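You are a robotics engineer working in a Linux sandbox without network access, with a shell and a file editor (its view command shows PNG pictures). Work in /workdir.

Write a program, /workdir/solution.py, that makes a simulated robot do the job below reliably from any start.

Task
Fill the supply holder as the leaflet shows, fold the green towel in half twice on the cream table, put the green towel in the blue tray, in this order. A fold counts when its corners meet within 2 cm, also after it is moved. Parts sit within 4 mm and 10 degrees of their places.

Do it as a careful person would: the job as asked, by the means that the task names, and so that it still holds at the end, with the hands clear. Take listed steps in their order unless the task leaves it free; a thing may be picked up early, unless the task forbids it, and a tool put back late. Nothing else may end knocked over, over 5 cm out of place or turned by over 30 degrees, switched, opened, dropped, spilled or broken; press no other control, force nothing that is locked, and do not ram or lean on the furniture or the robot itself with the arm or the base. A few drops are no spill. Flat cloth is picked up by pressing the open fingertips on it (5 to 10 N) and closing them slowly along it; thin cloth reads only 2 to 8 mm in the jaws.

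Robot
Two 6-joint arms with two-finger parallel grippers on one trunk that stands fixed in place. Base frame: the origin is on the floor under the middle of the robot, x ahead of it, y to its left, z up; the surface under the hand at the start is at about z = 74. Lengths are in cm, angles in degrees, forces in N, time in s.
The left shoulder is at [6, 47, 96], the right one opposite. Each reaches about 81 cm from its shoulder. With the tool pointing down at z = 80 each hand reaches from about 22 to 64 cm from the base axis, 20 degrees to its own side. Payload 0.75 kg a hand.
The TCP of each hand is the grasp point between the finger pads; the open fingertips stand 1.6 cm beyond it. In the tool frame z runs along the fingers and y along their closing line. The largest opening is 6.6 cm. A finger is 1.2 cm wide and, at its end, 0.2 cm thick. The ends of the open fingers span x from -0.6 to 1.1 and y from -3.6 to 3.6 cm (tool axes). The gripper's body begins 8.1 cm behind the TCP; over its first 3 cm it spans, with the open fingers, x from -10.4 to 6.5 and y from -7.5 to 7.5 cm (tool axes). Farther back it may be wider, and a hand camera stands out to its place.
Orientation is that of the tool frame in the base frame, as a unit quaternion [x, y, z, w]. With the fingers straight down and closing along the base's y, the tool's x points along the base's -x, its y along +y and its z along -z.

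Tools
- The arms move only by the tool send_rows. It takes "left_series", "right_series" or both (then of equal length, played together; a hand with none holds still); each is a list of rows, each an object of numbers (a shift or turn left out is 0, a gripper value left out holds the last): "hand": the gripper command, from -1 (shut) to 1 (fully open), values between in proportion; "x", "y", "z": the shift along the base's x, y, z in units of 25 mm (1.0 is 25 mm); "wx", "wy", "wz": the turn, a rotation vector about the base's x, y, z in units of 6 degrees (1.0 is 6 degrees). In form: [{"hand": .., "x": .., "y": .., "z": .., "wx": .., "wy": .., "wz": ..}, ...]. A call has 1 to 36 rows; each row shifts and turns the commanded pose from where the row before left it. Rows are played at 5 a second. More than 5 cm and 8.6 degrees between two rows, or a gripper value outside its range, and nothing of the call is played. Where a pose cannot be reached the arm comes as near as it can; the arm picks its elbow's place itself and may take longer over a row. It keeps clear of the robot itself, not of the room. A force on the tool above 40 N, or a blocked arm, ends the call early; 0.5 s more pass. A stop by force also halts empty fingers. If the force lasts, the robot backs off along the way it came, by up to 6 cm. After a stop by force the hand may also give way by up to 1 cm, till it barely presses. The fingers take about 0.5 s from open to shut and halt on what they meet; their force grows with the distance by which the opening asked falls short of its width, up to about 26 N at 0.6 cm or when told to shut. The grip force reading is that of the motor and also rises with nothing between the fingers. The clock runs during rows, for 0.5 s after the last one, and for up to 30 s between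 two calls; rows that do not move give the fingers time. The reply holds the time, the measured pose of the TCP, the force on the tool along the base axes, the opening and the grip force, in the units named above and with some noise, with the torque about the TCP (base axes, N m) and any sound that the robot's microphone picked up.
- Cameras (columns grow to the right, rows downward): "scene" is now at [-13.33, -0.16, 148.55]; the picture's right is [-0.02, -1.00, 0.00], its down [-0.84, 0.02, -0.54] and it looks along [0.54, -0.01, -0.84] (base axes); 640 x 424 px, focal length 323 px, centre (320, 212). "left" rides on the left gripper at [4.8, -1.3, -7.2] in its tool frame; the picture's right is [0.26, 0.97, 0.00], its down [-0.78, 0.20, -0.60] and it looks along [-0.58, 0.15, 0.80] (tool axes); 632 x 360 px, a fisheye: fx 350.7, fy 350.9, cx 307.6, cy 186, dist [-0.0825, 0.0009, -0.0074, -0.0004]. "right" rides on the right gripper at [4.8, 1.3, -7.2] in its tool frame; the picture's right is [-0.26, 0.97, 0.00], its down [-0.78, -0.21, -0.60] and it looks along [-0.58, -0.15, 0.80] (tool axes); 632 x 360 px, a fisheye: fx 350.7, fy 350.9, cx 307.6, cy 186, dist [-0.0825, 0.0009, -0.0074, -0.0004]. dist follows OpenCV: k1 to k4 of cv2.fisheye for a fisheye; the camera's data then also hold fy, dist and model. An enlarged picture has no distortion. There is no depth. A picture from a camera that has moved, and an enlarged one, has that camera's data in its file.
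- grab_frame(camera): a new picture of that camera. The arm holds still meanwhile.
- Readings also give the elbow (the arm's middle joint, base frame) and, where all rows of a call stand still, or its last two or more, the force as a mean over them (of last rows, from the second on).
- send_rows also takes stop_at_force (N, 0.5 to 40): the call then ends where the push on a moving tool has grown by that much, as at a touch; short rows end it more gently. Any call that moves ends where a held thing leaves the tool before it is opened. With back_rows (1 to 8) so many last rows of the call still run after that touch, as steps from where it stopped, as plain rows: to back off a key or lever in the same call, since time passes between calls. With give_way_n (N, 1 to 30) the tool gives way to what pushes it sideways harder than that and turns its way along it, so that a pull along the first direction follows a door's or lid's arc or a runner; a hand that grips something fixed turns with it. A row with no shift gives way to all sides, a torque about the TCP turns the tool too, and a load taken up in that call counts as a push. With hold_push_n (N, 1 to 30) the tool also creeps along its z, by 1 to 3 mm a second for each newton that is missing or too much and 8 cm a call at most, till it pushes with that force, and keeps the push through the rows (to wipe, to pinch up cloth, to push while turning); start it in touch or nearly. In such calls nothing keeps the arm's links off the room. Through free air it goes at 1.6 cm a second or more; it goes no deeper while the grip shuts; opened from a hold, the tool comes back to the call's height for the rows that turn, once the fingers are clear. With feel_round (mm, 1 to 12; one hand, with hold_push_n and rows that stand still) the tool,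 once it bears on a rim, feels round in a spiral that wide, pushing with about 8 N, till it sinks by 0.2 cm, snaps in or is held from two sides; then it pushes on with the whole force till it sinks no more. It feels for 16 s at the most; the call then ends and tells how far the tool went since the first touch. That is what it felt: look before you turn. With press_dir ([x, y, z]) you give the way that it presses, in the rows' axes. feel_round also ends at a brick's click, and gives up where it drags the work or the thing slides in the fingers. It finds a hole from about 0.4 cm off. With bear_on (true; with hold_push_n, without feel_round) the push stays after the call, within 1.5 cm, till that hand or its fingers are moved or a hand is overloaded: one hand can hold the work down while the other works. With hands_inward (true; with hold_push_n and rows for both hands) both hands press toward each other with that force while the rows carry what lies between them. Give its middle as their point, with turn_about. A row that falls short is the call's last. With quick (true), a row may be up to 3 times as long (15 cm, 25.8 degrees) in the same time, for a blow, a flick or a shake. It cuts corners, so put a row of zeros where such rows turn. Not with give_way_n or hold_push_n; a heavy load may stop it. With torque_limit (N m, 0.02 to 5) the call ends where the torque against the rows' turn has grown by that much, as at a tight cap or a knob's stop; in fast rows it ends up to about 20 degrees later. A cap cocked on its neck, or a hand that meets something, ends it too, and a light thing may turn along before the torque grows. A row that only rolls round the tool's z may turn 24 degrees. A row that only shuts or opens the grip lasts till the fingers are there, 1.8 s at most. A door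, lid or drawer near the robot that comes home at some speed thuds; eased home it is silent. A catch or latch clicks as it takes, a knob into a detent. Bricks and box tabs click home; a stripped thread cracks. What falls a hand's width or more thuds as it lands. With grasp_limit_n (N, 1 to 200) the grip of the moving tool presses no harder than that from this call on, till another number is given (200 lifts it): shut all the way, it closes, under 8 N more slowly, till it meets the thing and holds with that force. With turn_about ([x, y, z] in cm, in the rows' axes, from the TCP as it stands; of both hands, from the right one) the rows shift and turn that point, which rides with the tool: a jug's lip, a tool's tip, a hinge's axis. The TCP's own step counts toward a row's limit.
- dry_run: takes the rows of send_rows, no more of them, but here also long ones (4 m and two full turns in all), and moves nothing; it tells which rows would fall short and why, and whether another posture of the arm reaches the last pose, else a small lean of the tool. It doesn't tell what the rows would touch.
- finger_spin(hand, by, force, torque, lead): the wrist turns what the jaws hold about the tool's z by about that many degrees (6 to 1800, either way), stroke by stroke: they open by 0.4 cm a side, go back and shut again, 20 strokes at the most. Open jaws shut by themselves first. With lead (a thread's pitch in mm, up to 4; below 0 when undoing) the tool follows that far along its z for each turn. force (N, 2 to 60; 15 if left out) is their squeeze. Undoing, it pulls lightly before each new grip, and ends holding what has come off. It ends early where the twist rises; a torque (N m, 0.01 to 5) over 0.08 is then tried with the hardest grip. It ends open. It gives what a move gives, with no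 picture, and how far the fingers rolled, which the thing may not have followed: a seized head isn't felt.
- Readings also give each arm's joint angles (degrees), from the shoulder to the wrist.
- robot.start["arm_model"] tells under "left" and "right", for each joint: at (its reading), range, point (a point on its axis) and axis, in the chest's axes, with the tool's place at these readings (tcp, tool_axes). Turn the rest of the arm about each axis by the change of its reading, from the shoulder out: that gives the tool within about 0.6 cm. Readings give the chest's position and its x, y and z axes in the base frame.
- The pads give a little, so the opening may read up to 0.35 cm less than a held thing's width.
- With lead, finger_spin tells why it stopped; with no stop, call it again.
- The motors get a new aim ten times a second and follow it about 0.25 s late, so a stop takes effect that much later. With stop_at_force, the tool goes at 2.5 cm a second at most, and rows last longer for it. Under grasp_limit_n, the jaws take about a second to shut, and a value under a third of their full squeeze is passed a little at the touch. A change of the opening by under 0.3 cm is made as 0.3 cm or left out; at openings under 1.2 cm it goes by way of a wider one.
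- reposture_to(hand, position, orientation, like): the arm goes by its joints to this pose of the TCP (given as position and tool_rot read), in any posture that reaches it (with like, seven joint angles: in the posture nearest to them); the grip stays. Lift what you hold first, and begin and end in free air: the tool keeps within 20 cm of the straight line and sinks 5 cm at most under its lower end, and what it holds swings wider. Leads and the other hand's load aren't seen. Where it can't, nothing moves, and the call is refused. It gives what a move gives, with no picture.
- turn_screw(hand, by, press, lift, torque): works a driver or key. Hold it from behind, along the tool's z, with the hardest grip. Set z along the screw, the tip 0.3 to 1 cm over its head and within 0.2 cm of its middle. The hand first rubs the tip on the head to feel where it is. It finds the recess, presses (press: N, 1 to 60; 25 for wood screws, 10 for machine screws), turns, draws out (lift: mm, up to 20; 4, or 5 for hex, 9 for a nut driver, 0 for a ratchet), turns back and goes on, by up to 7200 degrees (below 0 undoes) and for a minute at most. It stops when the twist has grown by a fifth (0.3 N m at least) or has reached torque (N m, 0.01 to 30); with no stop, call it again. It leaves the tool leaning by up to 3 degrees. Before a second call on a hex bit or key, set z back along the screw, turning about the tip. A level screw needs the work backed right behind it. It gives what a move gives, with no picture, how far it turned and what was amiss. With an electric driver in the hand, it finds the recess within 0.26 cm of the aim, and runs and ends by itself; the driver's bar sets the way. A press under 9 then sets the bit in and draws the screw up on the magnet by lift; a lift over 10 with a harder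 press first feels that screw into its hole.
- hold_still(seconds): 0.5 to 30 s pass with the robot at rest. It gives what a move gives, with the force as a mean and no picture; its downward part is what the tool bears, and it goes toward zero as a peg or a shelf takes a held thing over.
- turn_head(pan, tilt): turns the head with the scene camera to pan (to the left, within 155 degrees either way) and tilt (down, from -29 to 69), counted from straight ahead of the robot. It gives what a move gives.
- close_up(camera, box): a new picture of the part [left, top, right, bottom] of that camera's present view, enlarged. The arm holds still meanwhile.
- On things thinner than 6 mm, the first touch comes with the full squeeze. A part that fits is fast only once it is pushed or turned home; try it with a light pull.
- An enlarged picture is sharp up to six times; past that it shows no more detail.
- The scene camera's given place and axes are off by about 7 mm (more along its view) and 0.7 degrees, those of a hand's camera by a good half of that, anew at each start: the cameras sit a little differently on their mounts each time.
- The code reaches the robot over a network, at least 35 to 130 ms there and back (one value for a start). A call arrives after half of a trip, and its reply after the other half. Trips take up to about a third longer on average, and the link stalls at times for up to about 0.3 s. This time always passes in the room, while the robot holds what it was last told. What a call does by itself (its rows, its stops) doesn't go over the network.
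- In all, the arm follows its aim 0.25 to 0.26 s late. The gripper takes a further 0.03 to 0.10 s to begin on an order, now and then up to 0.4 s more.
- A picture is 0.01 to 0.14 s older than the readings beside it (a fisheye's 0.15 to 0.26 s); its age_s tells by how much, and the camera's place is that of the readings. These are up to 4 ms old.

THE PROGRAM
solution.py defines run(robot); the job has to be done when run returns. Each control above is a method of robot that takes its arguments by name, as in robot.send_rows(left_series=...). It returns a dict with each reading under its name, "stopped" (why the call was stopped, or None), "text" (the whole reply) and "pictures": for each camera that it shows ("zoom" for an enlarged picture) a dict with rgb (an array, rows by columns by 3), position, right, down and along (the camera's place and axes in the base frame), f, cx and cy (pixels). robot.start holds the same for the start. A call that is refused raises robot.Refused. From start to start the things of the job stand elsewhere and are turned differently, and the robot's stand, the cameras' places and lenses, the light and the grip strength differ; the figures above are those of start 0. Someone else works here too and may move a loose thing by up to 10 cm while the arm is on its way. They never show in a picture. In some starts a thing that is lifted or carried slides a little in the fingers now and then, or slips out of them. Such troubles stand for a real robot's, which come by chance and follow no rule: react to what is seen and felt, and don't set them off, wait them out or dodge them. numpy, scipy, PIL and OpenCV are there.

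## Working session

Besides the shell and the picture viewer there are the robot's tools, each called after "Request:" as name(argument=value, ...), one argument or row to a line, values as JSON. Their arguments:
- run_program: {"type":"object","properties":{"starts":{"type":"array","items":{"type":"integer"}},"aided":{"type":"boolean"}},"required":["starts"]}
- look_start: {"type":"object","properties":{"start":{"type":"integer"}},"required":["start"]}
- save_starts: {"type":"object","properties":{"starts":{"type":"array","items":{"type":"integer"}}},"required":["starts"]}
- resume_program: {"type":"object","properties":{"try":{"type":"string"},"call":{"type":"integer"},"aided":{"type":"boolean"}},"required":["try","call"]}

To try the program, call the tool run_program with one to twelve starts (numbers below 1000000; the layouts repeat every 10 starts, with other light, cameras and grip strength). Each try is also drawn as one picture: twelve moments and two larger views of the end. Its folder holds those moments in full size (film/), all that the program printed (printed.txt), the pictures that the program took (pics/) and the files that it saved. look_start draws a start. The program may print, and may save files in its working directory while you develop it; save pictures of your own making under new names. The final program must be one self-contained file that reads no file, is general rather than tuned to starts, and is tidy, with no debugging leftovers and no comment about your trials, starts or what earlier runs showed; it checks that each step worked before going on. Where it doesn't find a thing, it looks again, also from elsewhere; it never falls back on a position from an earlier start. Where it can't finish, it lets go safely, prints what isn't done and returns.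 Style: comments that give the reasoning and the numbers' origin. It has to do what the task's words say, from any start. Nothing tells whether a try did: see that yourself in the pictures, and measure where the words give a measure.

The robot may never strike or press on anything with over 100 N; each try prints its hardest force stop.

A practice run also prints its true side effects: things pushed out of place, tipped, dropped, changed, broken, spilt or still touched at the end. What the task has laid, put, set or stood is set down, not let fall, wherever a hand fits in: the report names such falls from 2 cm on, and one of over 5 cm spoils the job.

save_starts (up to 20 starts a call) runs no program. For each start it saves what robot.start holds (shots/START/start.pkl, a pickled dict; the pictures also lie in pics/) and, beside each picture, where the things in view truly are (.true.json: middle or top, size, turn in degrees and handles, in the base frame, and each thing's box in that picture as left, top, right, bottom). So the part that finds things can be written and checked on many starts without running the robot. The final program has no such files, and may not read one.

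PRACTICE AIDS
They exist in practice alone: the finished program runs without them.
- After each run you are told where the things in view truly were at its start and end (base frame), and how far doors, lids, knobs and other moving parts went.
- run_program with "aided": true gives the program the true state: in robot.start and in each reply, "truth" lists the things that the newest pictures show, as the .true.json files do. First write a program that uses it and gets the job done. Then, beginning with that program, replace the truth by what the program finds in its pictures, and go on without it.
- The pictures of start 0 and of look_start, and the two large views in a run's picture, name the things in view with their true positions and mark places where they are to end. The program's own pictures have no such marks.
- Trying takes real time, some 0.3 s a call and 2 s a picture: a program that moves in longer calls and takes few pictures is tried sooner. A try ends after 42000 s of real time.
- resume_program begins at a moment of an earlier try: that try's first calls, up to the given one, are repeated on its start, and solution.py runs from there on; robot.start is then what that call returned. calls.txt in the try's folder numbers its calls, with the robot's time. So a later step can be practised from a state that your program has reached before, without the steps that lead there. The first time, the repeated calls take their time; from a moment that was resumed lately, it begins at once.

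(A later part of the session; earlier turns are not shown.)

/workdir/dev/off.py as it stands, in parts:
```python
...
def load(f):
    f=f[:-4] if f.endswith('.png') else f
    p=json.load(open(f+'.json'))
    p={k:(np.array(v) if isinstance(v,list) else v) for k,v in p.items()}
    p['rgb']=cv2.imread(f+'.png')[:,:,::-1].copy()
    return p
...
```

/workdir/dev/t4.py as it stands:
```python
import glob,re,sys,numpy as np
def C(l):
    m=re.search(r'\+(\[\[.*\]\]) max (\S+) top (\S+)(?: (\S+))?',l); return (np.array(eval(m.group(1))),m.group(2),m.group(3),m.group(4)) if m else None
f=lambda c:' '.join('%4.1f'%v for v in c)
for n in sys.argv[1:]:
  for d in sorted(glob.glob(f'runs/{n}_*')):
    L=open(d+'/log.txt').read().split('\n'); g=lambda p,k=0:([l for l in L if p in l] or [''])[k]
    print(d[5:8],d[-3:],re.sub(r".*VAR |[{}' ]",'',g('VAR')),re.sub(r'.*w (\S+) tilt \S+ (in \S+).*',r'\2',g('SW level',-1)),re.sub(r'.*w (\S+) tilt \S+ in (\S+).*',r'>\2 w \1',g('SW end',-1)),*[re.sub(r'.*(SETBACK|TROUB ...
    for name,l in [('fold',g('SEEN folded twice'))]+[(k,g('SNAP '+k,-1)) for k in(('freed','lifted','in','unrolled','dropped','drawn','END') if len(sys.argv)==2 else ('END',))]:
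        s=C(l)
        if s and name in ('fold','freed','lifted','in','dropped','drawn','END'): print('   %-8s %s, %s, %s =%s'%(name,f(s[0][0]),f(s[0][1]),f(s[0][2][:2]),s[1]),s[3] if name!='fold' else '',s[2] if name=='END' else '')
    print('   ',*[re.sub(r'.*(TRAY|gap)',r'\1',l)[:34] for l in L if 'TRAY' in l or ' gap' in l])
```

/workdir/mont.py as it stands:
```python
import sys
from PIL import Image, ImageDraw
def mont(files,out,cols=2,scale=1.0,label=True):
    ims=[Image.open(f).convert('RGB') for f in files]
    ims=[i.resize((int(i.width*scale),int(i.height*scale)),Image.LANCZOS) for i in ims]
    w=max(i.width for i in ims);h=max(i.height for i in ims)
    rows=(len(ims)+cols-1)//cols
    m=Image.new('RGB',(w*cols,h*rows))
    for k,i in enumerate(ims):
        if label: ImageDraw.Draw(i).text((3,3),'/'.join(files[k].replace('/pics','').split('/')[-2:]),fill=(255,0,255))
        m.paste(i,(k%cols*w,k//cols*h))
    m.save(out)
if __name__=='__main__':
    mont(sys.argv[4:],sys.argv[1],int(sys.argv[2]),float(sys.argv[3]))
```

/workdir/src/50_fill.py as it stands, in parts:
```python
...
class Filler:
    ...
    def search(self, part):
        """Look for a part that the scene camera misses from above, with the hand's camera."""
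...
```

Request:
run_program(
  starts=[421,423,420,422,424,425,426,427,428,429,432,437],
  aided=true,
)

```text
start 421: the program ran to its end; ended at 110 s after 92 calls; force stops 0; side effects: none; picture: runs/091_start421/film.png
truly, at the start (base frame, cm): green wire spool middle [42.2, 47.9, 75.5], turned -106.0 degrees; red wire spool middle [43.5, 39.5, 75.5], turned 169.0 degrees; black wire spool middle [41.1, 29.8, 75.5], turned 156.0 degrees; glue bottle middle [32.7, 34.9, 77.9], turned -107.0 degrees; blue fuse jar middle [29.2, 43.0, 76.1], turned 176.0 degrees; yellow grease pot middle [32.2, 53.2, 75.6], turned 138.0 degrees; green towel middle [50.4, 0.6, 74.1], its own corners [[35.0, 20.7, 74.1], [37.2, -19.4, 74.1], [64.9, -18.9, 74.1], [62.7, 21.1, 74.1]], 100% lying open; cream table top [60.0, 1.5, 74.0], turned -90.0 degrees; towel tray top [45.0, -33.0, 74.4], turned -90.0 degrees; blue tray middle [45.0, -33.0, 75.7], turned -90.0 degrees
truly, at the end (base frame, cm): green wire spool middle [42.2, 47.9, 75.5], turned -106.0 degrees; red wire spool middle [63.4, 42.2, 76.2], turned 79.0 degrees; black wire spool middle [41.1, 29.8, 75.5], turned 156.0 degrees; glue bottle middle [32.7, 34.9, 77.9], turned -107.0 degrees; blue fuse jar middle [29.2, 43.0, 76.1], turned 176.0 degrees; yellow grease pot middle [32.2, 53.2, 75.6], turned 138.0 degrees; green towel middle [50.4, 0.6, 74.1], its own corners [[35.0, 20.7, 74.1], [37.2, -19.4, 74.1], [64.9, -18.9, 74.1], [62.7, 21.1, 74.1]], 100% lying open; cream table top [60.0, 1.5, 74.0], turned -90.0 degrees; towel tray top [45.0, -33.0, 74.4], turned -90.0 degrees; blue tray middle [45.0, -33.0, 75.7], turned -90.0 degrees
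Setback: the red spool is not in the fingers.
Setback: cannot find the red spool standing upright.
Setback: cannot find the red spool standing upright.
Setback: cannot find the red spool standing upright.
Stopped: cannot find the red spool standing upright. Not done: fill the holder; fold the towel once; fold it again; put it in the tray.

start 423: the program ran to its end; ended at 161 s after 130 calls; force stops 0; side effects: none; picture: runs/091_start423/film.png
truly, at the start (base frame, cm): green wire spool middle [32.6, 54.3, 75.5], turned -175.0 degrees; red wire spool middle [37.7, 35.2, 75.5], turned -91.0 degrees; black wire spool middle [39.2, 27.8, 75.5], turned 89.0 degrees; glue bottle middle [47.2, 51.1, 77.9], turned -42.0 degrees; blue fuse jar middle [44.4, 42.1, 76.1], turned -132.0 degrees; yellow grease pot middle [30.3, 42.2, 75.6], turned -99.0 degrees; green towel middle [46.2, -1.3, 74.1], its own corners [[30.3, 18.3, 74.1], [33.5, -21.7, 74.1], [61.2, -20.5, 74.1], [58.0, 19.5, 74.1]], 100% lying open; cream table top [60.0, 1.5, 74.0], turned -90.0 degrees; towel tray top [45.0, -33.0, 74.4], turned -90.0 degrees; blue tray middle [45.0, -33.0, 75.7], turned -90.0 degrees
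truly, at the end (base frame, cm): green wire spool middle [32.6, 54.3, 75.5], turned -175.0 degrees; red wire spool middle [58.3, 43.2, 76.3], turned -94.0 degrees; black wire spool middle [58.8, 31.9, 77.0], turned 103.0 degrees; glue bottle middle [47.2, 51.1, 77.9], turned -42.0 degrees; blue fuse jar middle [44.4, 42.1, 76.1], turned -132.0 degrees; yellow grease pot middle [30.3, 42.2, 75.6], turned -99.0 degrees; green towel middle [46.2, -1.3, 74.1], its own corners [[30.3, 18.3, 74.1], [33.5, -21.7, 74.1], [61.2, -20.5, 74.1], [58.0, 19.5, 74.1]], 100% lying open; cream table top [60.0, 1.5, 74.0], turned -90.0 degrees; towel tray top [45.0, -33.0, 74.4], turned -90.0 degrees; blue tray middle [45.0, -33.0, 75.7], turned -90.0 degrees
Setback: the red spool does not go into its seat.
Setback: the black spool is not in the fingers.
Setback: cannot find the black spool standing upright.
Setback: cannot find the black spool standing upright.
Setback: cannot find the black spool standing upright.
Stopped: cannot find the black spool standing upright. Not done: fill the holder; fold the towel once; fold it again; put it in the tray.

start 420: the program ran to its end; ended at 258 s after 197 calls; force stops 0; side effects: none; picture: runs/091_start420/film.png
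truly, at the start (base frame, cm): green wire spool middle [43.4, 43.1, 75.5], turned -92.0 degrees; red wire spool middle [40.3, 54.5, 75.5], turned -176.0 degrees; black wire spool middle [36.3, 27.5, 75.5], turned -26.0 degrees; glue bottle middle [49.8, 50.3, 77.9], turned -51.0 degrees; blue fuse jar middle [36.3, 34.7, 76.1], turned -118.0 degrees; yellow grease pot middle [34.6, 42.6, 75.6], turned 12.0 degrees; green towel middle [42.1, 2.2, 74.1], its own corners [[26.1, 21.8, 74.1], [29.5, -18.2, 74.1], [57.2, -16.9, 74.1], [53.8, 23.0, 74.1]], 100% lying open; cream table top [60.0, 1.5, 74.0], turned -90.0 degrees; towel tray top [45.0, -33.0, 74.4], turned -90.0 degrees; blue tray middle [45.0, -33.0, 75.7], turned -90.0 degrees; leaflet middle [75.4, 29.7, 87.3], turned -102.0 degrees
truly, at the end (base frame, cm): green wire spool middle [43.4, 43.1, 75.5], turned -92.0 degrees; red wire spool middle [40.3, 54.5, 75.5], turned -176.0 degrees; black wire spool middle [36.3, 27.5, 75.5], turned -26.0 degrees; glue bottle middle [49.8, 50.3, 77.9], turned -51.0 degrees; blue fuse jar middle [36.3, 34.7, 76.1], turned -118.0 degrees; yellow grease pot middle [34.6, 42.6, 75.6], turned 12.0 degrees; green towel middle [44.1, -35.3, 75.2], its own corners [[38.7, -25.0, 74.6], [38.9, -25.2, 74.8], [38.5, -25.5, 75.2], [38.4, -26.4, 74.5]], 23% lying open; cream table top [60.0, 1.5, 74.0], turned -90.0 degrees; towel tray top [45.0, -33.0, 74.4], turned -90.0 degrees; blue tray middle [45.0, -33.0, 75.7], turned -90.0 degrees
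All done.

start 422: the program ran to its end; ended at 262 s after 197 calls; force stops 0; side effects: none; picture: runs/091_start422/film.png
truly, at the start (base frame, cm): green wire spool middle [55.9, 51.4, 75.5], turned 69.0 degrees; red wire spool middle [49.5, 28.3, 75.5], turned -66.0 degrees; black wire spool middle [38.4, 42.5, 75.5], turned -151.0 degrees; glue bottle middle [38.4, 33.8, 77.9], turned 65.0 degrees; blue fuse jar middle [33.7, 53.8, 76.1], turned 80.0 degrees; yellow grease pot middle [43.2, 53.1, 75.6], turned -28.0 degrees; green towel middle [51.9, 0.5, 74.1], its own corners [[34.6, 18.9, 74.1], [40.8, -20.8, 74.1], [68.3, -17.5, 74.1], [62.1, 22.1, 74.1]], 100% lying open; cream table top [65.0, 1.5, 74.0], turned -90.0 degrees; towel tray top [50.0, -33.0, 74.4], turned -90.0 degrees; blue tray middle [50.0, -33.0, 75.7], turned -90.0 degrees
truly, at the end (base frame, cm): green wire spool middle [55.9, 51.4, 75.5], turned 69.0 degrees; red wire spool middle [49.5, 28.3, 75.5], turned -66.0 degrees; black wire spool middle [38.4, 42.5, 75.5], turned -151.0 degrees; glue bottle middle [38.4, 33.8, 77.9], turned 65.0 degrees; blue fuse jar middle [33.7, 53.8, 76.1], turned 80.0 degrees; yellow grease pot middle [43.2, 53.1, 75.6], turned -28.0 degrees; green towel middle [47.1, -35.0, 75.1], its own corners [[41.8, -24.7, 74.6], [41.8, -25.1, 74.9], [41.8, -25.0, 75.3], [41.8, -25.8, 74.5]], 24% lying open; cream table top [65.0, 1.5, 74.0], turned -90.0 degrees; towel tray top [50.0, -33.0, 74.4], turned -90.0 degrees
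All done.

start 424: the program ran to its end; ended at 265 s after 197 calls; force stops 0; side effects: none; picture: runs/091_start424/film.png
truly, at the start (base frame, cm): green wire spool middle [44.1, 29.9, 75.5], turned 84.0 degrees; red wire spool middle [34.8, 27.6, 75.5], turned 148.0 degrees; black wire spool middle [34.0, 43.8, 75.5], turned 72.0 degrees; glue bottle middle [42.9, 53.7, 77.9], turned -149.0 degrees; blue fuse jar middle [55.1, 51.4, 76.1], turned 86.0 degrees; yellow grease pot middle [30.4, 36.1, 75.6], turned 148.0 degrees; green towel middle [47.6, -1.1, 74.1], its own corners [[31.8, 18.6, 74.1], [34.8, -21.4, 74.1], [62.5, -20.4, 74.1], [59.5, 19.6, 74.1]], 100% lying open; cream table top [60.0, 1.5, 74.0], turned -90.0 degrees; towel tray top [45.0, -33.0, 74.4], turned -90.0 degrees; blue tray middle [45.0, -33.0, 75.7], turned -90.0 degrees
truly, at the end (base frame, cm): green wire spool middle [44.1, 29.9, 75.5], turned 84.0 degrees; red wire spool middle [34.8, 27.6, 75.5], turned 148.0 degrees; black wire spool middle [34.0, 43.8, 75.5], turned 72.0 degrees; glue bottle middle [42.9, 53.7, 77.9], turned -149.0 degrees; blue fuse jar middle [55.1, 51.4, 76.1], turned 86.0 degrees; yellow grease pot middle [30.4, 36.1, 75.6], turned 148.0 degrees; green towel middle [43.0, -35.0, 75.2], its own corners [[38.2, -24.5, 74.7], [38.1, -24.8, 74.9], [38.1, -24.8, 75.3], [38.1, -25.6, 74.5]], 24% lying open; cream table top [60.0, 1.5, 74.0], turned -90.0 degrees; towel tray top [45.0, -33.0, 74.4], turned -90.0 degrees; blue tray middle [45.0, -33.0, 75.7], turned -90.0 degrees
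All done.

start 425: the program ran to its end; ended at 267 s after 197 calls; force stops 0; side effects: none; picture: runs/091_start425/film.png
truly, at the start (base frame, cm): green wire spool middle [48.8, 53.8, 75.5], turned -96.0 degrees; red wire spool middle [43.6, 30.4, 75.5], turned 112.0 degrees; black wire spool middle [36.6, 29.2, 75.5], turned -179.0 degrees; glue bottle middle [39.0, 47.2, 77.9], turned -130.0 degrees; blue fuse jar middle [27.7, 30.0, 76.1], turned -71.0 degrees; yellow grease pot middle [38.2, 39.0, 75.6], turned 31.0 degrees; green towel middle [50.7, 0.0, 74.1], its own corners [[35.8, 20.4, 74.1], [37.0, -19.7, 74.1], [64.7, -19.9, 74.1], [63.5, 20.2, 74.1]], 100% lying open; cream table top [60.0, 1.5, 74.0], turned -90.0 degrees; towel tray top [45.0, -33.0, 74.4], turned -90.0 degrees; blue tray middle [45.0, -33.0, 75.7], turned -90.0 degrees
truly, at the end (base frame, cm): green wire spool middle [48.8, 53.8, 75.5], turned -96.0 degrees; red wire spool middle [43.6, 30.4, 75.5], turned 112.0 degrees; black wire spool middle [36.6, 29.2, 75.5], turned -179.0 degrees; glue bottle middle [39.0, 47.2, 77.9], turned -130.0 degrees; blue fuse jar middle [27.7, 30.0, 76.1], turned -71.0 degrees; yellow grease pot middle [38.2, 39.0, 75.6], turned 31.0 degrees; green towel middle [43.1, -35.1, 75.2], its own corners [[38.0, -24.6, 74.6], [37.9, -25.0, 74.9], [37.9, -25.0, 75.3], [37.9, -26.0, 74.5]], 24% lying open; cream table top [60.0, 1.5, 74.0], turned -90.0 degrees; towel tray top [45.0, -33.0, 74.4], turned -90.0 degrees; blue tray middle [45.0, -33.0, 75.7], turned -90.0 degrees
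All done.

start 426: the program ran to its end; ended at 246 s after 194 calls; force stops 0; side effects: none; picture: runs/091_start426/film.png
truly, at the start (base frame, cm): green wire spool middle [37.6, 50.0, 75.5], turned 9.0 degrees; red wire spool middle [33.7, 41.1, 75.5], turned 110.0 degrees; black wire spool middle [39.0, 30.3, 75.5], turned -22.0 degrees; glue bottle middle [30.3, 33.9, 77.9], turned 122.0 degrees; blue fuse jar middle [26.6, 51.7, 76.1], turned -160.0 degrees; yellow grease pot middle [26.2, 41.6, 75.6], turned 119.0 degrees; green towel middle [43.9, 1.6, 74.1], its own corners [[30.1, 22.7, 74.1], [29.3, -17.4, 74.1], [57.0, -19.0, 74.1], [57.8, 21.1, 74.1]], 100% lying open; cream table top [55.0, 1.5, 74.0], turned -90.0 degrees; towel tray top [40.0, -33.0, 74.4], turned -90.0 degrees; blue tray middle [40.0, -33.0, 75.7], turned -90.0 degrees
truly, at the end (base frame, cm): green wire spool middle [37.6, 50.0, 75.5], turned 9.0 degrees; red wire spool middle [33.7, 41.1, 75.5], turned 110.0 degrees; black wire spool middle [39.0, 30.3, 75.5], turned -22.0 degrees; glue bottle middle [30.3, 33.9, 77.9], turned 122.0 degrees; blue fuse jar middle [26.6, 51.7, 76.1], turned -160.0 degrees; yellow grease pot middle [26.2, 41.6, 75.6], turned 119.0 degrees; green towel middle [40.6, -34.8, 75.1], its own corners [[34.9, -24.7, 74.7], [35.0, -24.9, 74.9], [35.0, -24.8, 75.3], [35.0, -25.8, 74.5]], 24% lying open; cream table top [55.0, 1.5, 74.0], turned -90.0 degrees; towel tray top [40.0, -33.0, 74.4], turned -90.0 degrees; blue tray middle [40.0, -33.0, 75.7], turned -90.0 degrees
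All done.

start 427: the program ran to its end; ended at 268 s after 197 calls; force stops 0; side effects: none; picture: runs/091_start427/film.png
truly, at the start (base frame, cm): green wire spool middle [46.6, 47.4, 75.5], turned 171.0 degrees; red wire spool middle [42.5, 29.0, 75.5], turned -100.0 degrees; black wire spool middle [51.5, 30.7, 75.5], turned -166.0 degrees; glue bottle middle [49.1, 37.0, 77.9], turned -175.0 degrees; blue fuse jar middle [42.7, 37.4, 76.1], turned 32.0 degrees; yellow grease pot middle [62.8, 51.9, 75.6], turned 32.0 degrees; green towel middle [52.9, -1.1, 74.1], its own corners [[37.3, 18.7, 74.1], [40.0, -21.3, 74.1], [67.6, -20.5, 74.1], [65.0, 19.5, 74.1]], 100% lying open; cream table top [70.0, 1.5, 74.0], turned -90.0 degrees; towel tray top [55.0, -33.0, 74.4], turned -90.0 degrees; blue tray middle [55.0, -33.0, 75.7], turned -90.0 degrees
truly, at the end (base frame, cm): green wire spool middle [46.6, 47.4, 75.5], turned 171.0 degrees; red wire spool middle [42.5, 29.0, 75.5], turned -100.0 degrees; black wire spool middle [51.5, 30.7, 75.5], turned -166.0 degrees; glue bottle middle [49.1, 37.0, 77.9], turned -175.0 degrees; blue fuse jar middle [42.7, 37.4, 76.1], turned 32.0 degrees; yellow grease pot middle [62.8, 51.9, 75.6], turned 32.0 degrees; green towel middle [52.3, -35.3, 75.2], its own corners [[47.4, -24.9, 74.6], [47.4, -25.2, 74.9], [47.6, -25.2, 75.4], [47.2, -25.9, 74.5]], 24% lying open; cream table top [70.0, 1.5, 74.0], turned -90.0 degrees; towel tray top [55.0, -33.0, 74.4], turned -90.0 degrees
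All done.

start 428: the program ran to its end; ended at 253 s after 203 calls; force stops 0; side effects: none; picture: runs/091_start428/film.png
truly, at the start (base frame, cm): green wire spool middle [39.7, 51.2, 75.5], turned 84.0 degrees; red wire spool middle [38.2, 42.1, 75.5], turned 133.0 degrees; black wire spool middle [41.4, 32.9, 75.5], turned 86.0 degrees; glue bottle middle [31.3, 30.3, 77.9], turned 83.0 degrees; blue fuse jar middle [29.2, 47.0, 76.1], turned -40.0 degrees; yellow grease pot middle [50.6, 53.5, 75.6], turned 106.0 degrees; green towel middle [48.8, 1.0, 74.1], its own corners [[30.9, 18.8, 74.1], [38.3, -20.6, 74.1], [65.7, -16.5, 74.1], [58.3, 22.9, 74.1]], 100% lying open; cream table top [60.0, 1.5, 74.0], turned -90.0 degrees; towel tray top [45.0, -33.0, 74.4], turned -90.0 degrees; blue tray middle [45.0, -33.0, 75.7], turned -90.0 degrees; leaflet middle [74.4, 31.2, 87.3], turned -90.0 degrees
truly, at the end (base frame, cm): green wire spool middle [39.7, 51.2, 75.5], turned 84.0 degrees; red wire spool middle [38.2, 42.1, 75.5], turned 133.0 degrees; black wire spool middle [41.4, 32.9, 75.5], turned 86.0 degrees; glue bottle middle [31.3, 30.3, 77.9], turned 83.0 degrees; blue fuse jar middle [29.2, 47.0, 76.1], turned -40.0 degrees; yellow grease pot middle [50.6, 53.5, 75.6], turned 106.0 degrees; green towel middle [43.5, -34.6, 75.2], its own corners [[37.4, -24.7, 74.5], [37.5, -24.9, 74.8], [37.3, -25.0, 75.4], [37.3, -26.3, 74.5]], 25% lying open; cream table top [60.0, 1.5, 74.0], turned -90.0 degrees; towel tray top [45.0, -33.0, 74.4], turned -90.0 degrees; blue tray middle [45.0, -33.0, 75.7], turned -90.0 degrees
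All done.

start 429: the program ran to its end; ended at 270 s after 197 calls; force stops 0; side effects: none; picture: runs/091_start429/film.png
truly, at the start (base frame, cm): green wire spool middle [34.6, 45.2, 75.5], turned -155.0 degrees; red wire spool middle [45.6, 41.2, 75.5], turned 103.0 degrees; black wire spool middle [43.0, 30.3, 75.5], turned 171.0 degrees; glue bottle middle [30.0, 38.4, 77.9], turned 22.0 degrees; blue fuse jar middle [39.7, 55.8, 76.1], turned 141.0 degrees; yellow grease pot middle [34.4, 28.7, 75.6], turned -28.0 degrees; green towel middle [44.9, -0.4, 74.1], its own corners [[27.9, 18.3, 74.1], [33.4, -21.4, 74.1], [60.9, -18.7, 74.1], [55.5, 21.0, 74.1]], 100% lying open; cream table top [60.0, 1.5, 74.0], turned -90.0 degrees; towel tray top [45.0, -33.0, 74.4], turned -90.0 degrees; blue tray middle [45.0, -33.0, 75.7], turned -90.0 degrees; leaflet middle [80.1, 25.4, 87.3], turned -93.0 degrees
truly, at the end (base frame, cm): green wire spool middle [34.6, 45.2, 75.5], turned -155.0 degrees; red wire spool middle [45.6, 41.2, 75.5], turned 103.0 degrees; black wire spool middle [43.0, 30.3, 75.5], turned 171.0 degrees; glue bottle middle [30.0, 38.4, 77.9], turned 22.0 degrees; blue fuse jar middle [39.7, 55.8, 76.1], turned 141.0 degrees; yellow grease pot middle [34.4, 28.7, 75.6], turned -28.0 degrees; green towel middle [43.0, -34.9, 75.2], its own corners [[38.0, -24.5, 74.5], [37.5, -24.8, 74.8], [37.3, -25.0, 75.3], [37.7, -26.1, 74.5]], 24% lying open; cream table top [60.0, 1.5, 74.0], turned -90.0 degrees; towel tray top [45.0, -33.0, 74.4], turned -90.0 degrees; blue tray middle [45.0, -33.0, 75.7], turned -90.0 degrees
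All done.

start 432: the program ran to its end; ended at 273 s after 197 calls; force stops 0; side effects: none; picture: runs/091_start432/film.png
truly, at the start (base frame, cm): green wire spool middle [55.9, 51.4, 75.5], turned 69.0 degrees; red wire spool middle [49.5, 28.3, 75.5], turned -66.0 degrees; black wire spool middle [38.4, 42.5, 75.5], turned -151.0 degrees; glue bottle middle [38.4, 33.8, 77.9], turned 65.0 degrees; blue fuse jar middle [33.7, 53.8, 76.1], turned 80.0 degrees; yellow grease pot middle [43.2, 53.1, 75.6], turned -28.0 degrees; green towel middle [51.9, 0.5, 74.1], its own corners [[34.6, 18.9, 74.1], [40.8, -20.8, 74.1], [68.3, -17.5, 74.1], [62.1, 22.1, 74.1]], 100% lying open; cream table top [65.0, 1.5, 74.0], turned -90.0 degrees; towel tray top [50.0, -33.0, 74.4], turned -90.0 degrees; leaflet middle [80.6, 33.0, 87.3], turned -103.0 degrees; blue tray middle [50.0, -33.0, 75.7], turned -90.0 degrees
truly, at the end (base frame, cm): green wire spool middle [55.9, 51.4, 75.5], turned 69.0 degrees; red wire spool middle [49.5, 28.3, 75.5], turned -66.0 degrees; black wire spool middle [38.4, 42.5, 75.5], turned -151.0 degrees; glue bottle middle [38.4, 33.8, 77.9], turned 65.0 degrees; blue fuse jar middle [33.7, 53.8, 76.1], turned 80.0 degrees; yellow grease pot middle [43.2, 53.1, 75.6], turned -28.0 degrees; green towel middle [47.1, -35.0, 75.2], its own corners [[41.8, -24.6, 74.5], [41.4, -25.1, 74.8], [41.1, -25.4, 75.3], [41.4, -26.1, 74.5]], 24% lying open; cream table top [65.0, 1.5, 74.0], turned -90.0 degrees; towel tray top [50.0, -33.0, 74.4], turned -90.0 degrees
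All done.

start 437: the program ran to its end; ended at 253 s after 191 calls; force stops 0; side effects: none; picture: runs/091_start437/film.png
truly, at the start (base frame, cm): green wire spool middle [46.6, 47.5, 75.5], turned 171.0 degrees; red wire spool middle [42.5, 29.1, 75.5], turned -100.0 degrees; black wire spool middle [51.5, 30.7, 75.5], turned -166.0 degrees; glue bottle middle [49.1, 37.0, 77.9], turned -175.0 degrees; blue fuse jar middle [42.7, 37.4, 76.1], turned 32.0 degrees; yellow grease pot middle [62.8, 51.9, 75.6], turned 32.0 degrees; green towel middle [52.9, -1.1, 74.1], its own corners [[37.2, 18.7, 74.1], [40.0, -21.3, 74.1], [67.7, -20.4, 74.1], [64.9, 19.6, 74.1]], 100% lying open; cream table top [70.0, 1.5, 74.0], turned -90.0 degrees; towel tray top [55.0, -33.0, 74.4], turned -90.0 degrees; blue tray middle [55.0, -33.0, 75.7], turned -90.0 degrees
truly, at the end (base frame, cm): green wire spool middle [46.6, 47.5, 75.5], turned 171.0 degrees; red wire spool middle [42.5, 29.1, 75.5], turned -100.0 degrees; black wire spool middle [51.5, 30.7, 75.5], turned -166.0 degrees; glue bottle middle [49.1, 37.0, 77.9], turned -175.0 degrees; blue fuse jar middle [42.7, 37.4, 76.1], turned 32.0 degrees; yellow grease pot middle [62.8, 51.9, 75.6], turned 32.0 degrees; green towel middle [52.9, -35.3, 75.4], its own corners [[48.6, -24.6, 74.6], [48.5, -25.2, 74.9], [48.2, -25.2, 75.3], [48.4, -25.9, 74.5]], 24% lying open; cream table top [70.0, 1.5, 74.0], turned -90.0 degrees; towel tray top [55.0, -33.0, 74.4], turned -90.0 degrees
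All done.
```

```bash
cd /workdir; python3 dev/t4.py 091 091 | head -44 | cut -c1-120; grep -h "jiggled" runs/091_*/log.txt | cut -c1-40 | tr '\n' ' '; for s in 421 423; do echo; echo == $s; grep -v "step\|thing" runs/091_start$s/log.txt | cut -c1-160 | head -70; done
```

```text
091 420 k:9 in 4.74 >5.02 w 1.17
   fold      0.3 -0.1  0.2, -0.3 -0.8  0.8,  0.0 -1.4 =1.4  
   END       0.2 -0.2  0.2, -0.2 -0.5  0.6, -0.3 -1.4 =1.4 0.0 79.1
    gap 3.122945928541914 [-6.4  6.3] TRAY [0. 0.] [-6.3  8. ]
091 421 k:0   SETBACK the red spool is not in the fingers SETBACK cannot find the red spool standing upright SETBACK can
   
091 422 k:9 in 4.82 >5.08 w 1.08
   fold      0.2 -0.4  0.2,  0.1 -0.8  1.1,  0.3 -1.3 =1.4  
   END       0.0 -0.4  0.3,  0.0 -0.3  0.7,  0.0 -1.1 =1.1 0.0 78.8
    gap 2.9655683940237436 [-8.4  6.6] TRAY [0. 0.] [ 41.8 -24.7]
091 423 k:1   SETBACK the red spool does not go into its seat SETBACK the black spool is not in the fingers SETBACK cann
   
091 424 k:9 in 4.72 >4.78 w 1.08
   fold      0.2 -0.4  0.2,  0.0 -0.8  1.0,  0.1 -1.2 =1.3  
   END      -0.1 -0.3  0.2, -0.1 -0.3  0.6, -0.1 -1.1 =1.1 0.0 79.2
    gap 2.809510137772774 [-7.1  6.7] TRAY [0. 0.] [-6.8  8.5]
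091 425 k:9 in 4.7 >5.13 w 1.01
   fold      0.1 -0.6  0.2,  0.0 -0.9  0.9,  0.2 -1.3 =1.3  
   END      -0.1 -0.4  0.3, -0.1 -0.4  0.7, -0.1 -1.4 =1.4 0.0 79.0
    gap 3.1531702814220512 [-7.1  6.4] TRAY [0. 0.] [-7.   8.4]
091 426 k:9 in 4.48 >4.61 w 1.16
   fold      0.2 -0.3  0.2, -0.1 -0.8  0.7,  0.2 -1.2 =1.2  
   END       0.1 -0.2  0.2,  0.1 -0.1  0.6,  0.1 -1.1 =1.3 0.0 78.7
    gap 3.1823921185793678 [-5.   6.2] TRAY [0. 0.] [-5.1  8.3]
091 427 k:9 in 4.66 >4.91 w 1.06
   fold      0.2 -0.5  0.2,  0.5 -0.6  1.2,  0.2 -1.3 =1.5  
   END       0.0 -0.3  0.3,  0.2 -0.3  0.8, -0.2 -1.0 =1.2 0.0 79.1
    gap 2.794057138360328 [-7.8  6.7] TRAY [0. 0.] [ 47.4 -24.9]
091 428 k:9 in 4.7 >4.87 w 1.23
   fold      0.4 -0.3  0.3,  0.3 -0.9  1.3,  0.1 -1.5 =1.6  
   END       0.1 -0.2  0.3, -0.1 -0.3  0.9, -0.1 -1.6 =1.6 0.0 78.8
    gap 4.036151656020476 [-7.7  5.4] TRAY [0. 0.] [-7.6  8.3]
091 429 k:9 in 4.62 >5.1 w 1.22
   fold     -0.2 -0.5  0.2, -0.5 -0.9  0.8,  0.2 -1.4 =1.4  
   END      -0.5 -0.3  0.3, -0.7 -0.5  0.8, -0.3 -1.6 =1.6 0.0 79.1
    gap 1.8734838081777871 [-7.3  7.7] TRAY [0. 0.] [-7.   8.5]
091 432 k:9 in 4.73 >4.98 w 1.1
   fold      0.2 -0.4  0.3, -0.2 -0.9  0.8,  0.0 -1.4 =1.4  
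   END      -0.4 -0.5  0.3, -0.7 -0.8  0.8, -0.4 -1.5 =1.6 0.0 79.1
    gap 2.7067169519404466 [-8.1  6.9] TRAY [0. 0.] [ 41.8 -24.6]
091 437 k:9 in 4.77 >5.05 w 0.66
   fold     -0.1 -0.5  0.3, -0.3 -0.9  0.9,  0.2 -1.5 =1.5  
   END      -0.1 -0.6  0.3, -0.4 -0.6  0.7, -0.2 -1.3 =1.3 0.0 80.8
    gap 4.295098048300288 [-6.8  5.5] TRAY [0. 0.] [ 48.6 -24.6]
[1759]   jiggled 0.92 1.6 [1806]   jiggled 0.32 2.23 [1741]   jiggled 0.91 1.38 [1859]   jiggled 0.36 2.55 [1738]   jiggled 0.97 1.62 [1797]   jiggled 0.33 2.54 [1687]   jiggled 0.9 1.3 [1737]   jiggled 0.35 2.44 [1533]   jiggled 0.35 2.08 [1760]   jiggled 0.72 1.29 [1805]   jiggled 0.34 2.13 [1688]   jiggled 0.33 2.02 [1744]   jiggled 1.06 1.87 [1798]   jiggled 0.34 2.56 [1888]   jiggled 1.02 1.65 [1945]   jiggled 0.3 2.34 
== 421
[0] VAR {'k': 0}
[29] red spool [42.84 39.5  74.  ]
[29] black spool [40.36 29.77 74.  ]
[29] green spool [41.65 48.02 74.  ]
[30] glue bottle [32.07 35.03 74.  ]
[30] grease pot [31.61 53.52 74.  ]
[31] fuse jar [28.55 43.21 74.  ]
[31] INJECT hide
[56] mount left 1 None
[64] mount left 2 [-0.63  0.09  0.31]
[69]   new towel 0.0
[71] sight left 0.99 [ 1.13 -0.37 -3.88 -0.95 -0.18  0.22]
[89] == red spool
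[97]  travel 6.5 [-0.08  0.08  0.36] None
[101]  seen [-0.1  -0.15  0.06]
[109]  at [0.08 0.03 0.06]
[117]  grip 4.26 [-0.08 -0.04 -0.13]
[129]  travel 8.5 [ 0.09 -0.14 -0.49] None
[134]  held 0 0 [ 0.04 -0.01  0.   -0.02  0.01  0.12] 0.7
[134]  foot [ 0.11 -0.1   4.73] true (array([58.4, 43.1,  4.6]), 1)
[134] INJECT drop red spool
[149]   now (array([63.4, 42.2, -0.1]), 90)
[149] SETBACK the red spool is not in the fingers
[169] CHECK red spool None (array([63.4, 42.2, -0.1]), 90)
[169] red spool None
[170] black spool [40.35 29.77 74.  ]
[170] green spool [41.65 48.02 74.  ]
[170] glue bottle [32.05 35.03 74.  ]
[170] grease pot [31.6  53.52 74.  ]
[170] fuse jar [28.54 43.21 74.  ]
[182]  search None (array([63.4, 42.2, -0.1]), 90)
[191]  search None (array([63.4, 42.2, -0.1]), 90)
[201]  search None (array([63.4, 42.2, -0.1]), 90)
[201] SETBACK cannot find the red spool standing upright
[218] CHECK red spool None (array([63.4, 42.2, -0.1]), 90)
[218] red spool None
[219] black spool [40.36 29.77 74.  ]
[219] green spool [41.66 48.02 74.  ]
[219] glue bottle [32.06 35.02 74.  ]
[220] grease pot [31.61 53.51 74.  ]
[220] fuse jar [28.55 43.2  74.  ]
[235]  search None (array([63.4, 42.2, -0.1]), 90)
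[244]  search None (array([63.4, 42.2, -0.1]), 90)
[254]  search None (array([63.4, 42.2, -0.1]), 90)
[254] SETBACK cannot find the red spool standing upright
[272] CHECK red spool None (array([63.4, 42.2, -0.1]), 90)
[272] red spool None
[273] black spool [40.36 29.77 74.  ]
[273] green spool [41.66 48.02 74.  ]
[273] glue bottle [32.07 35.02 74.  ]
[274] grease pot [31.61 53.51 74.  ]
[274] fuse jar [28.55 43.21 74.  ]
[288]  search None (array([63.4, 42.2, -0.1]), 90)
[299]  search None (array([63.4, 42.2, -0.1]), 90)
[305]  search None (array([63.4, 42.2, -0.1]), 90)
[305] SETBACK cannot find the red spool standing upright
[324] CHECK red spool None (array([63.4, 42.2, -0.1]), 90)
[324] red spool None
[325] black spool [40.36 29.77 74.  ]
[325] green spool [41.66 48.02 74.  ]
[325] glue bottle [32.07 35.03 74.  ]
[325] grease pot [31.61 53.51 74.  ]
[326] fuse jar [28.55 43.2  74.  ]
[326] TROUBLE cannot find the red spool standing upright

== 423
[0] VAR {'k': 1}
[28] red spool [39.02 34.07 74.  ]
[28] black spool [40.46 26.69 74.  ]
[28] green spool [34.05 53.3  74.  ]
[29] glue bottle [48.8  50.05 74.  ]
[29] grease pot [31.56 41.11 74.  ]
[29] fuse jar [45.82 41.   74.  ]
[29] INJECT hide
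[52] mount left 1 None
[59] mount left 2 [ 0.27 -0.26  0.16]
[65]   new towel 0.0
[67] sight left 0.99 [-0.45 -2.32  0.05  0.54 -1.6   0.19]
[85] == red spool
[95]  travel 7.0 [-0.35 -0.17  0.56] None
[100]  seen [ 0.24 -0.15  0.01]
[107]  at [-0.14  0.15 -0.01]
[119]  grip 4.26 [ 0.03  0.1  -0.07]
[119] INJECT putback
[133]  travel 8.5 [ 0.03 -0.41 -0.9 ] None
[139]  held 0 0 [ 0.23 -0.38  0.   -0.04  0.02 -0.08] 0.64
[139]  foot [ 0.14 -0.51  4.17] true (array([58.4, 42.7,  4.1]), 1)
[153]  travel 8.3 [0.21 0.32 1.44] None
[160] SETBACK the red spool does not go into its seat
[180] red spool [40.04 34.38 74.  ]
[180] black spool [40.46 26.7  74.  ]
[180] green spool [34.05 53.3  74.  ]
[181] glue bottle [48.8  50.05 74.  ]
[181] grease pot [31.56 41.12 74.  ]
[181] fuse jar [45.82 41.   74.  ]
[198]  travel 7.0 [-0.34  0.43 -0.07] None
[203]  seen [ 0.27 -0.03 -0.02]
[209]  at [ 0.1   0.11 -0.01]
[218]  grip 4.31 [-0.22 -0.04 -0.09]
[229]  travel 8.5 [ 0.51 -0.52 -0.61] None
[235]  held 0 0 [ 0.07 -0.51  0.    0.09  0.01  0.1 ] 0.7
[235]  foot [ 0.64 -0.52  4.6 ] true (array([58.9, 42.7,  4.5]), 0)
[247]  held 0 0 [ 0.03 -0.05  0.    0.03  0.01 -0.01] 0.71
[247]  foot [-0.26  0.13  4.5 ] true (array([58. , 43.3,  4.4]), 0)
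[295]  held 0 0 [ 0.08  0.52 -0.    0.01 -0.02 -0.01] 0.74
[295]  foot [ 0.08 -0.01  0.04] true (array([58.3, 43.2,  0. ]), 1)
[307] == black spool
[318]  travel 7.5 [ 0.37 -0.11  1.13] None
[324]  seen [ 0.23 -0.03 -0.01]
[330]  at [-0.04 -0.06 -0.09]
[336]  grip 4.31 [ 0.11  0.28 -0.  ]
[343] SETBACK the black spool is not in the fingers
[358] CHECK red spool [0.01 0.01 0.  ] (array([58.3, 43.2,  0. ]), 0)
[358] red spool [59.88 41.95 74.8 ]
[359] CHECK black spool None (array([58.8, 31.9,  0.7]), 90)
[359] black spool None
[359] green spool [34.05 53.3  74.  ]
[359] glue bottle [48.8  50.05 74.  ]
[360] grease pot [31.56 41.12 74.  ]
[360] fuse jar [45.82 41.   74.  ]
[369]  search None (array([58.8, 31.9,  0.7]), 90)
[377]  search None (array([58.8, 31.9,  0.7]), 90)
[384]  search None (array([58.8, 31.9,  0.7]), 90)
[384] SETBACK cannot find the black spool standing upright
[402] CHECK red spool [0.   0.01 0.  ] (array([58.3, 43.2,  0. ]), 0)
[402] red spool [59.88 41.95 74.8 ]
[402] CHECK black spool None (array([58.8, 31.9,  0.7]), 90)
[402] black spool None
[402] green spool [34.05 53.3  74.  ]
[402] glue bottle [48.8  50.05 74.  ]
[403] grease pot [31.56 41.11 74.  ]
[403] fuse jar [45.82 40.99 74.  ]
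[421]  search None (array([58.8, 31.9,  0.7]), 90)
[435]  search None (array([58.8, 31.9,  0.7]), 90)
[447]  search None (array([58.8, 31.9,  0.7]), 90)
[447] SETBACK cannot find the black spool standing upright
```

```bash
cd /workdir; sed -n '/== black/,/SETBACK/p' runs/091_start423/log.txt | cut -c1-300; sed -n 68,90p runs/091_start423/calls.txt; echo; for f in $(grep -l "== red" runs/*/log.txt); do echo "$f parts=$(grep -c '== ' $f) grips=$(grep -c ' grip ' $f) $(grep -c 'left the tool' $f) $(grep SETBACK $f | cut -c1-70 | head -2 | tr '\n' ' ')"; done; ls runs/091_start423 runs/091_start423/pics | head -70 | tr '\n' ' '
```

```text
[307] == black spool
[318]  travel 7.5 [ 0.37 -0.11  1.13] None
[324]  seen [ 0.23 -0.03 -0.01]
[330]  at [-0.04 -0.06 -0.09]
[336]  grip 4.31 [ 0.11  0.28 -0.  ]
[343]  travel 8.6 [-0.05 -0.44 -0.35] stopped in row 10 (left hand): the held thing left the tool; the commanded pose is now the measured one
[343] SETBACK the black spool is not in the fingers
68 83.6 s send_rows
69 87.4 s send_rows
70 88.5 s hold_still
71 88.5 s grab_frame
72 90.1 s send_rows
73 91.1 s send_rows
74 93.6 s send_rows
75 97.5 s send_rows
76 98.8 s send_rows
77 100.0 s send_rows
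78 101.2 s send_rows
79 104.5 s send_rows
80 104.5 s close_up
81 104.6 s close_up
82 108.5 s send_rows
83 109.5 s hold_still
84 109.6 s grab_frame
85 111.5 s send_rows
86 112.6 s hold_still
87 112.7 s grab_frame
88 114.5 s send_rows
89 115.5 s hold_still
90 115.6 s grab_frame

runs/026_start101/log.txt parts=6 grips=6 0 
runs/029_start101/log.txt parts=6 grips=6 0 
runs/029_start102/log.txt parts=6 grips=6 0 
runs/029_start104/log.txt parts=6 grips=6 0 
runs/029_start107/log.txt parts=6 grips=6 0 [556] SETBACK the grease pot is no longer where it was 
runs/032_start102/log.txt parts=6 grips=6 0 
runs/032_start104/log.txt parts=6 grips=6 0 
runs/032_start107/log.txt parts=6 grips=6 0 
runs/032_start115/log.txt parts=6 grips=6 0 
runs/059_start200/log.txt parts=6 grips=6 0 
runs/059_start201/log.txt parts=6 grips=6 0 
runs/059_start202/log.txt parts=6 grips=6 0 [1328] SETBACK the fingers have not caught all of the cloth [1500] SETBACK the fingers have not caught all of the cloth 
runs/059_start203/log.txt parts=6 grips=6 0 
runs/091_start421/log.txt parts=1 grips=1 0 [149] SETBACK the red spool is not in the fingers [201] SETBACK cannot find the red spool standing upright 
runs/091_start423/log.txt parts=2 grips=3 1 [160] SETBACK the red spool does not go into its seat [343] SETBACK the black spool is not in the fingers 
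runs/091_start423: calls.txt film film.png k001.jpg k002.jpg k003.jpg k004.jpg k005.jpg k006.jpg k007.jpg k008.jpg log.txt pics printed.txt solution.py  runs/091_start423/pics: 000_left.json 000_left.png 000_right.json 000_right.png 000_scene.json 000_scene.png 005_scene.json 005_scene.png 006_zoom.json 006_zoom.png 007_zoom.json 007_zoom.png 008_zoom.json 008_zoom.png 009_zoom.json 009_zoom.png 010_zoom.json 010_zoom.png 011_zoom.json 011_zoom.png 012_zoom.json 012_zoom.png 013_zoom.json 013_zoom.png 017_left.json 017_left.png 020_left.json 020_left.png 022_left.json 022_left.png 023_zoom.json 023_zoom.png 027_left.json 027_left.png 031_left.json 031_left.png 039_left.json 039_left.png 049_zoom.json 049_zoom.png 050_zoom.json 050_zoom.png 054_left.json 054_left.png 061_left.json 061_left.png 065_left.json 065_left.png 078_left.json 078_left.png 084_left.json 084_left.png 
```

View /workdir/runs/091_start423/pics/081_zoom.png

```text
The path /workdir/runs/091_start423/pics/081_zoom.png does not exist. Please provide a valid path.
```

```bash
cd /workdir; for f in runs/0[0-3]*/printed.txt runs/0[0-3]*/log.txt; do grep -l "left the tool" $f 2>/dev/null; done | head -20; ls runs | cut -c1-3 | uniq -c | head -40 | tr '\n' ' '; ls runs/091_start421/pics | tail -12 | tr '\n' ' '
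```

```text
runs/006_start0/log.txt
runs/007_start1/log.txt
087_zoom.json 087_zoom.png 091_left.json 091_left.png 094_left.json 094_left.png 098_left.json 098_left.png 104_zoom.json 104_zoom.png 105_zoom.json 105_zoom.png 
```

```bash
cd /workdir; ls runs/091_start423/pics/*.png | tail -20 | tr '\n' ' '; python3 mont.py /tmp/m.png 2 0.9 $(ls runs/091_start423/pics/*zoom.png | tail -2) $(ls runs/091_start421/pics/*zoom.png | tail -2)
```

```text
runs/091_start423/pics/065_left.png runs/091_start423/pics/078_left.png runs/091_start423/pics/084_left.png runs/091_start423/pics/096_zoom.png runs/091_start423/pics/097_zoom.png runs/091_start423/pics/100_left.png runs/091_start423/pics/104_left.png runs/091_start423/pics/107_left.png runs/091_start423/pics/113_zoom.png runs/091_start423/pics/114_zoom.png runs/091_start423/pics/118_left.png runs/091_start423/pics/121_left.png runs/091_start423/pics/125_left.png runs/091_start423/pics/130_zoom.png runs/091_start423/pics/131_zoom.png runs/091_start423/pics/135_left.png runs/091_start423/pics/138_left.png runs/091_start423/pics/141_left.png runs/091_start423/pics/147_zoom.png runs/091_start423/pics/148_zoom.png 
```

View /tmp/m.png

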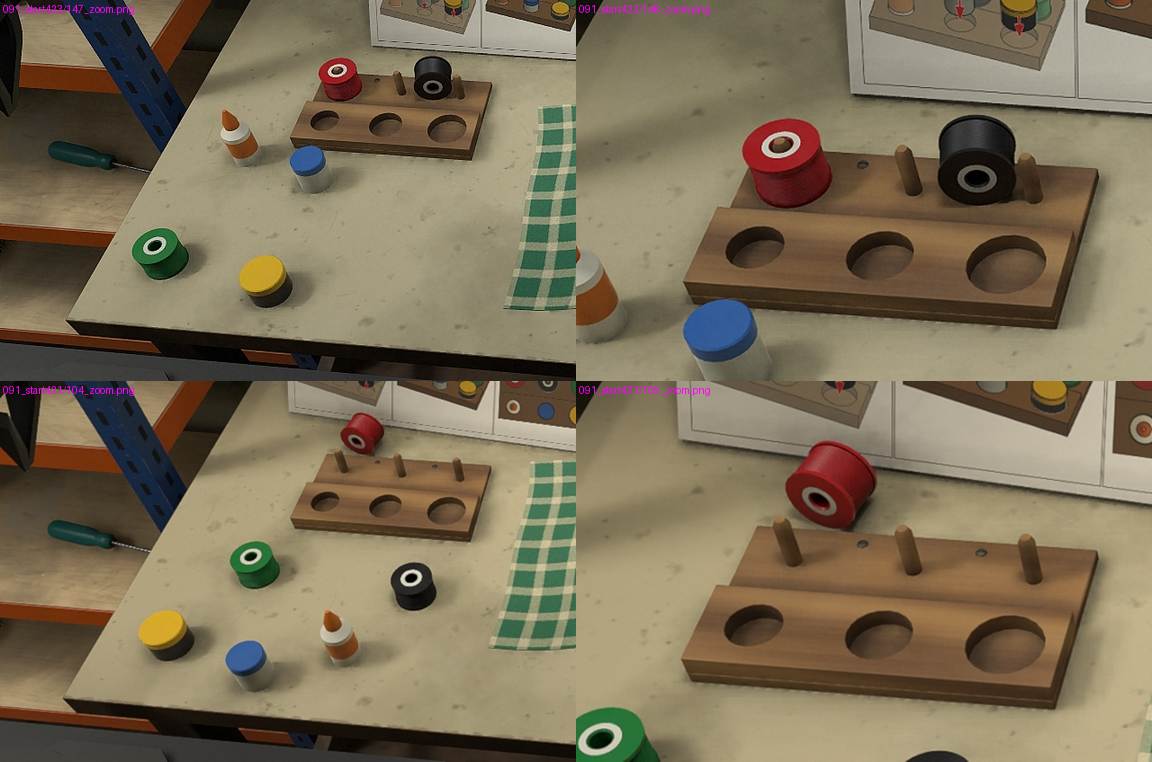

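```bash
cd /workdir
python3 - <<'EOF'
import pickle,numpy as np
s=pickle.load(open('shots/1/start.pkl','rb')); m=s['arm_model']['left']
print(m['range']); print(m['at']); print(np.round(m['axis'],2).tolist()); print(np.round(m['point'],1).tolist())
EOF
cat runs/091_start423/pics/148_zoom.json | head -40 | tr -d ' \n'; echo; cat runs/091_start423/pics/141_left.json | tr -d ' \n'; echo; python3 mont.py /tmp/m.png 3 0.65 runs/091_start423/pics/{135,138,141}_left.png runs/091_start421/pics/{091,094,098}_left.png; grep -h " held " runs/0{29,32,59}*/log.txt | awk '{print $(NF-4), $0}' | python3 -c "
import sys,re,numpy as np
A=[]
for l in sys.stdin:
    m=re.search(r'held \[(.*?)\] (\S+)',l)
    if m: A.append([*map(float,m.group(1).split()),float(m.group(2))])
A=np.array(A); print(len(A),np.abs(A).max(0),np.sort(A[:,-1])[:8])"
```

```text
[[-175.0, 175.0], [-104.0, 70.0], [0.0, 0.0], [2.0, 178.0], [-175.0, 175.0], [-105.0, 126.0], [-175.0, 175.0]]
[32.32, -8.21, 0.0, 93.14, -0.05, 96.21, 32.16]
[[0.0, 0.0, -1.0], [0.53, 0.85, 0.0], [0.0, 0.0, 0.0], [0.53, 0.85, 0.0], [-0.84, 0.53, -0.09], [0.53, 0.85, 0.0], [0.02, -0.01, 1.0]]
[[6.0, 47.0, -4.8], [6.0, 47.0, 0.0], [6.0, 47.0, 0.0], [7.4, 46.1, 30.5], [24.2, 35.5, 32.3], [32.6, 30.2, 33.2], [32.4, 30.3, 22.7]]
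{"position":[-12.5,0.72,149.6],"right":[0.0877,-0.9961,0.0],"down":[-0.7624,-0.0671,-0.6437],"along":[0.6412,0.0564,-0.7653],"f":1999.7,"cx":891.3,"cy":380.9,"age_s":0.015}
{"position":[38.69,50.61,102.71],"right":[-0.2632,0.9645,-0.0219],"down":[0.7863,0.2276,0.5744],"along":[0.559,0.134,-0.8183],"f":350.7,"cx":307.6,"cy":186.0,"fy":350.9,"dist":[-0.0825,0.0009,-0.0074,-0.0004],"model":"fisheye","age_s":0.25}
183 [1.3  5.67 0.   0.46 0.23 0.38 0.9 ] [0.05 0.08 0.16 0.2  0.27 0.3  0.34 0.37]
```

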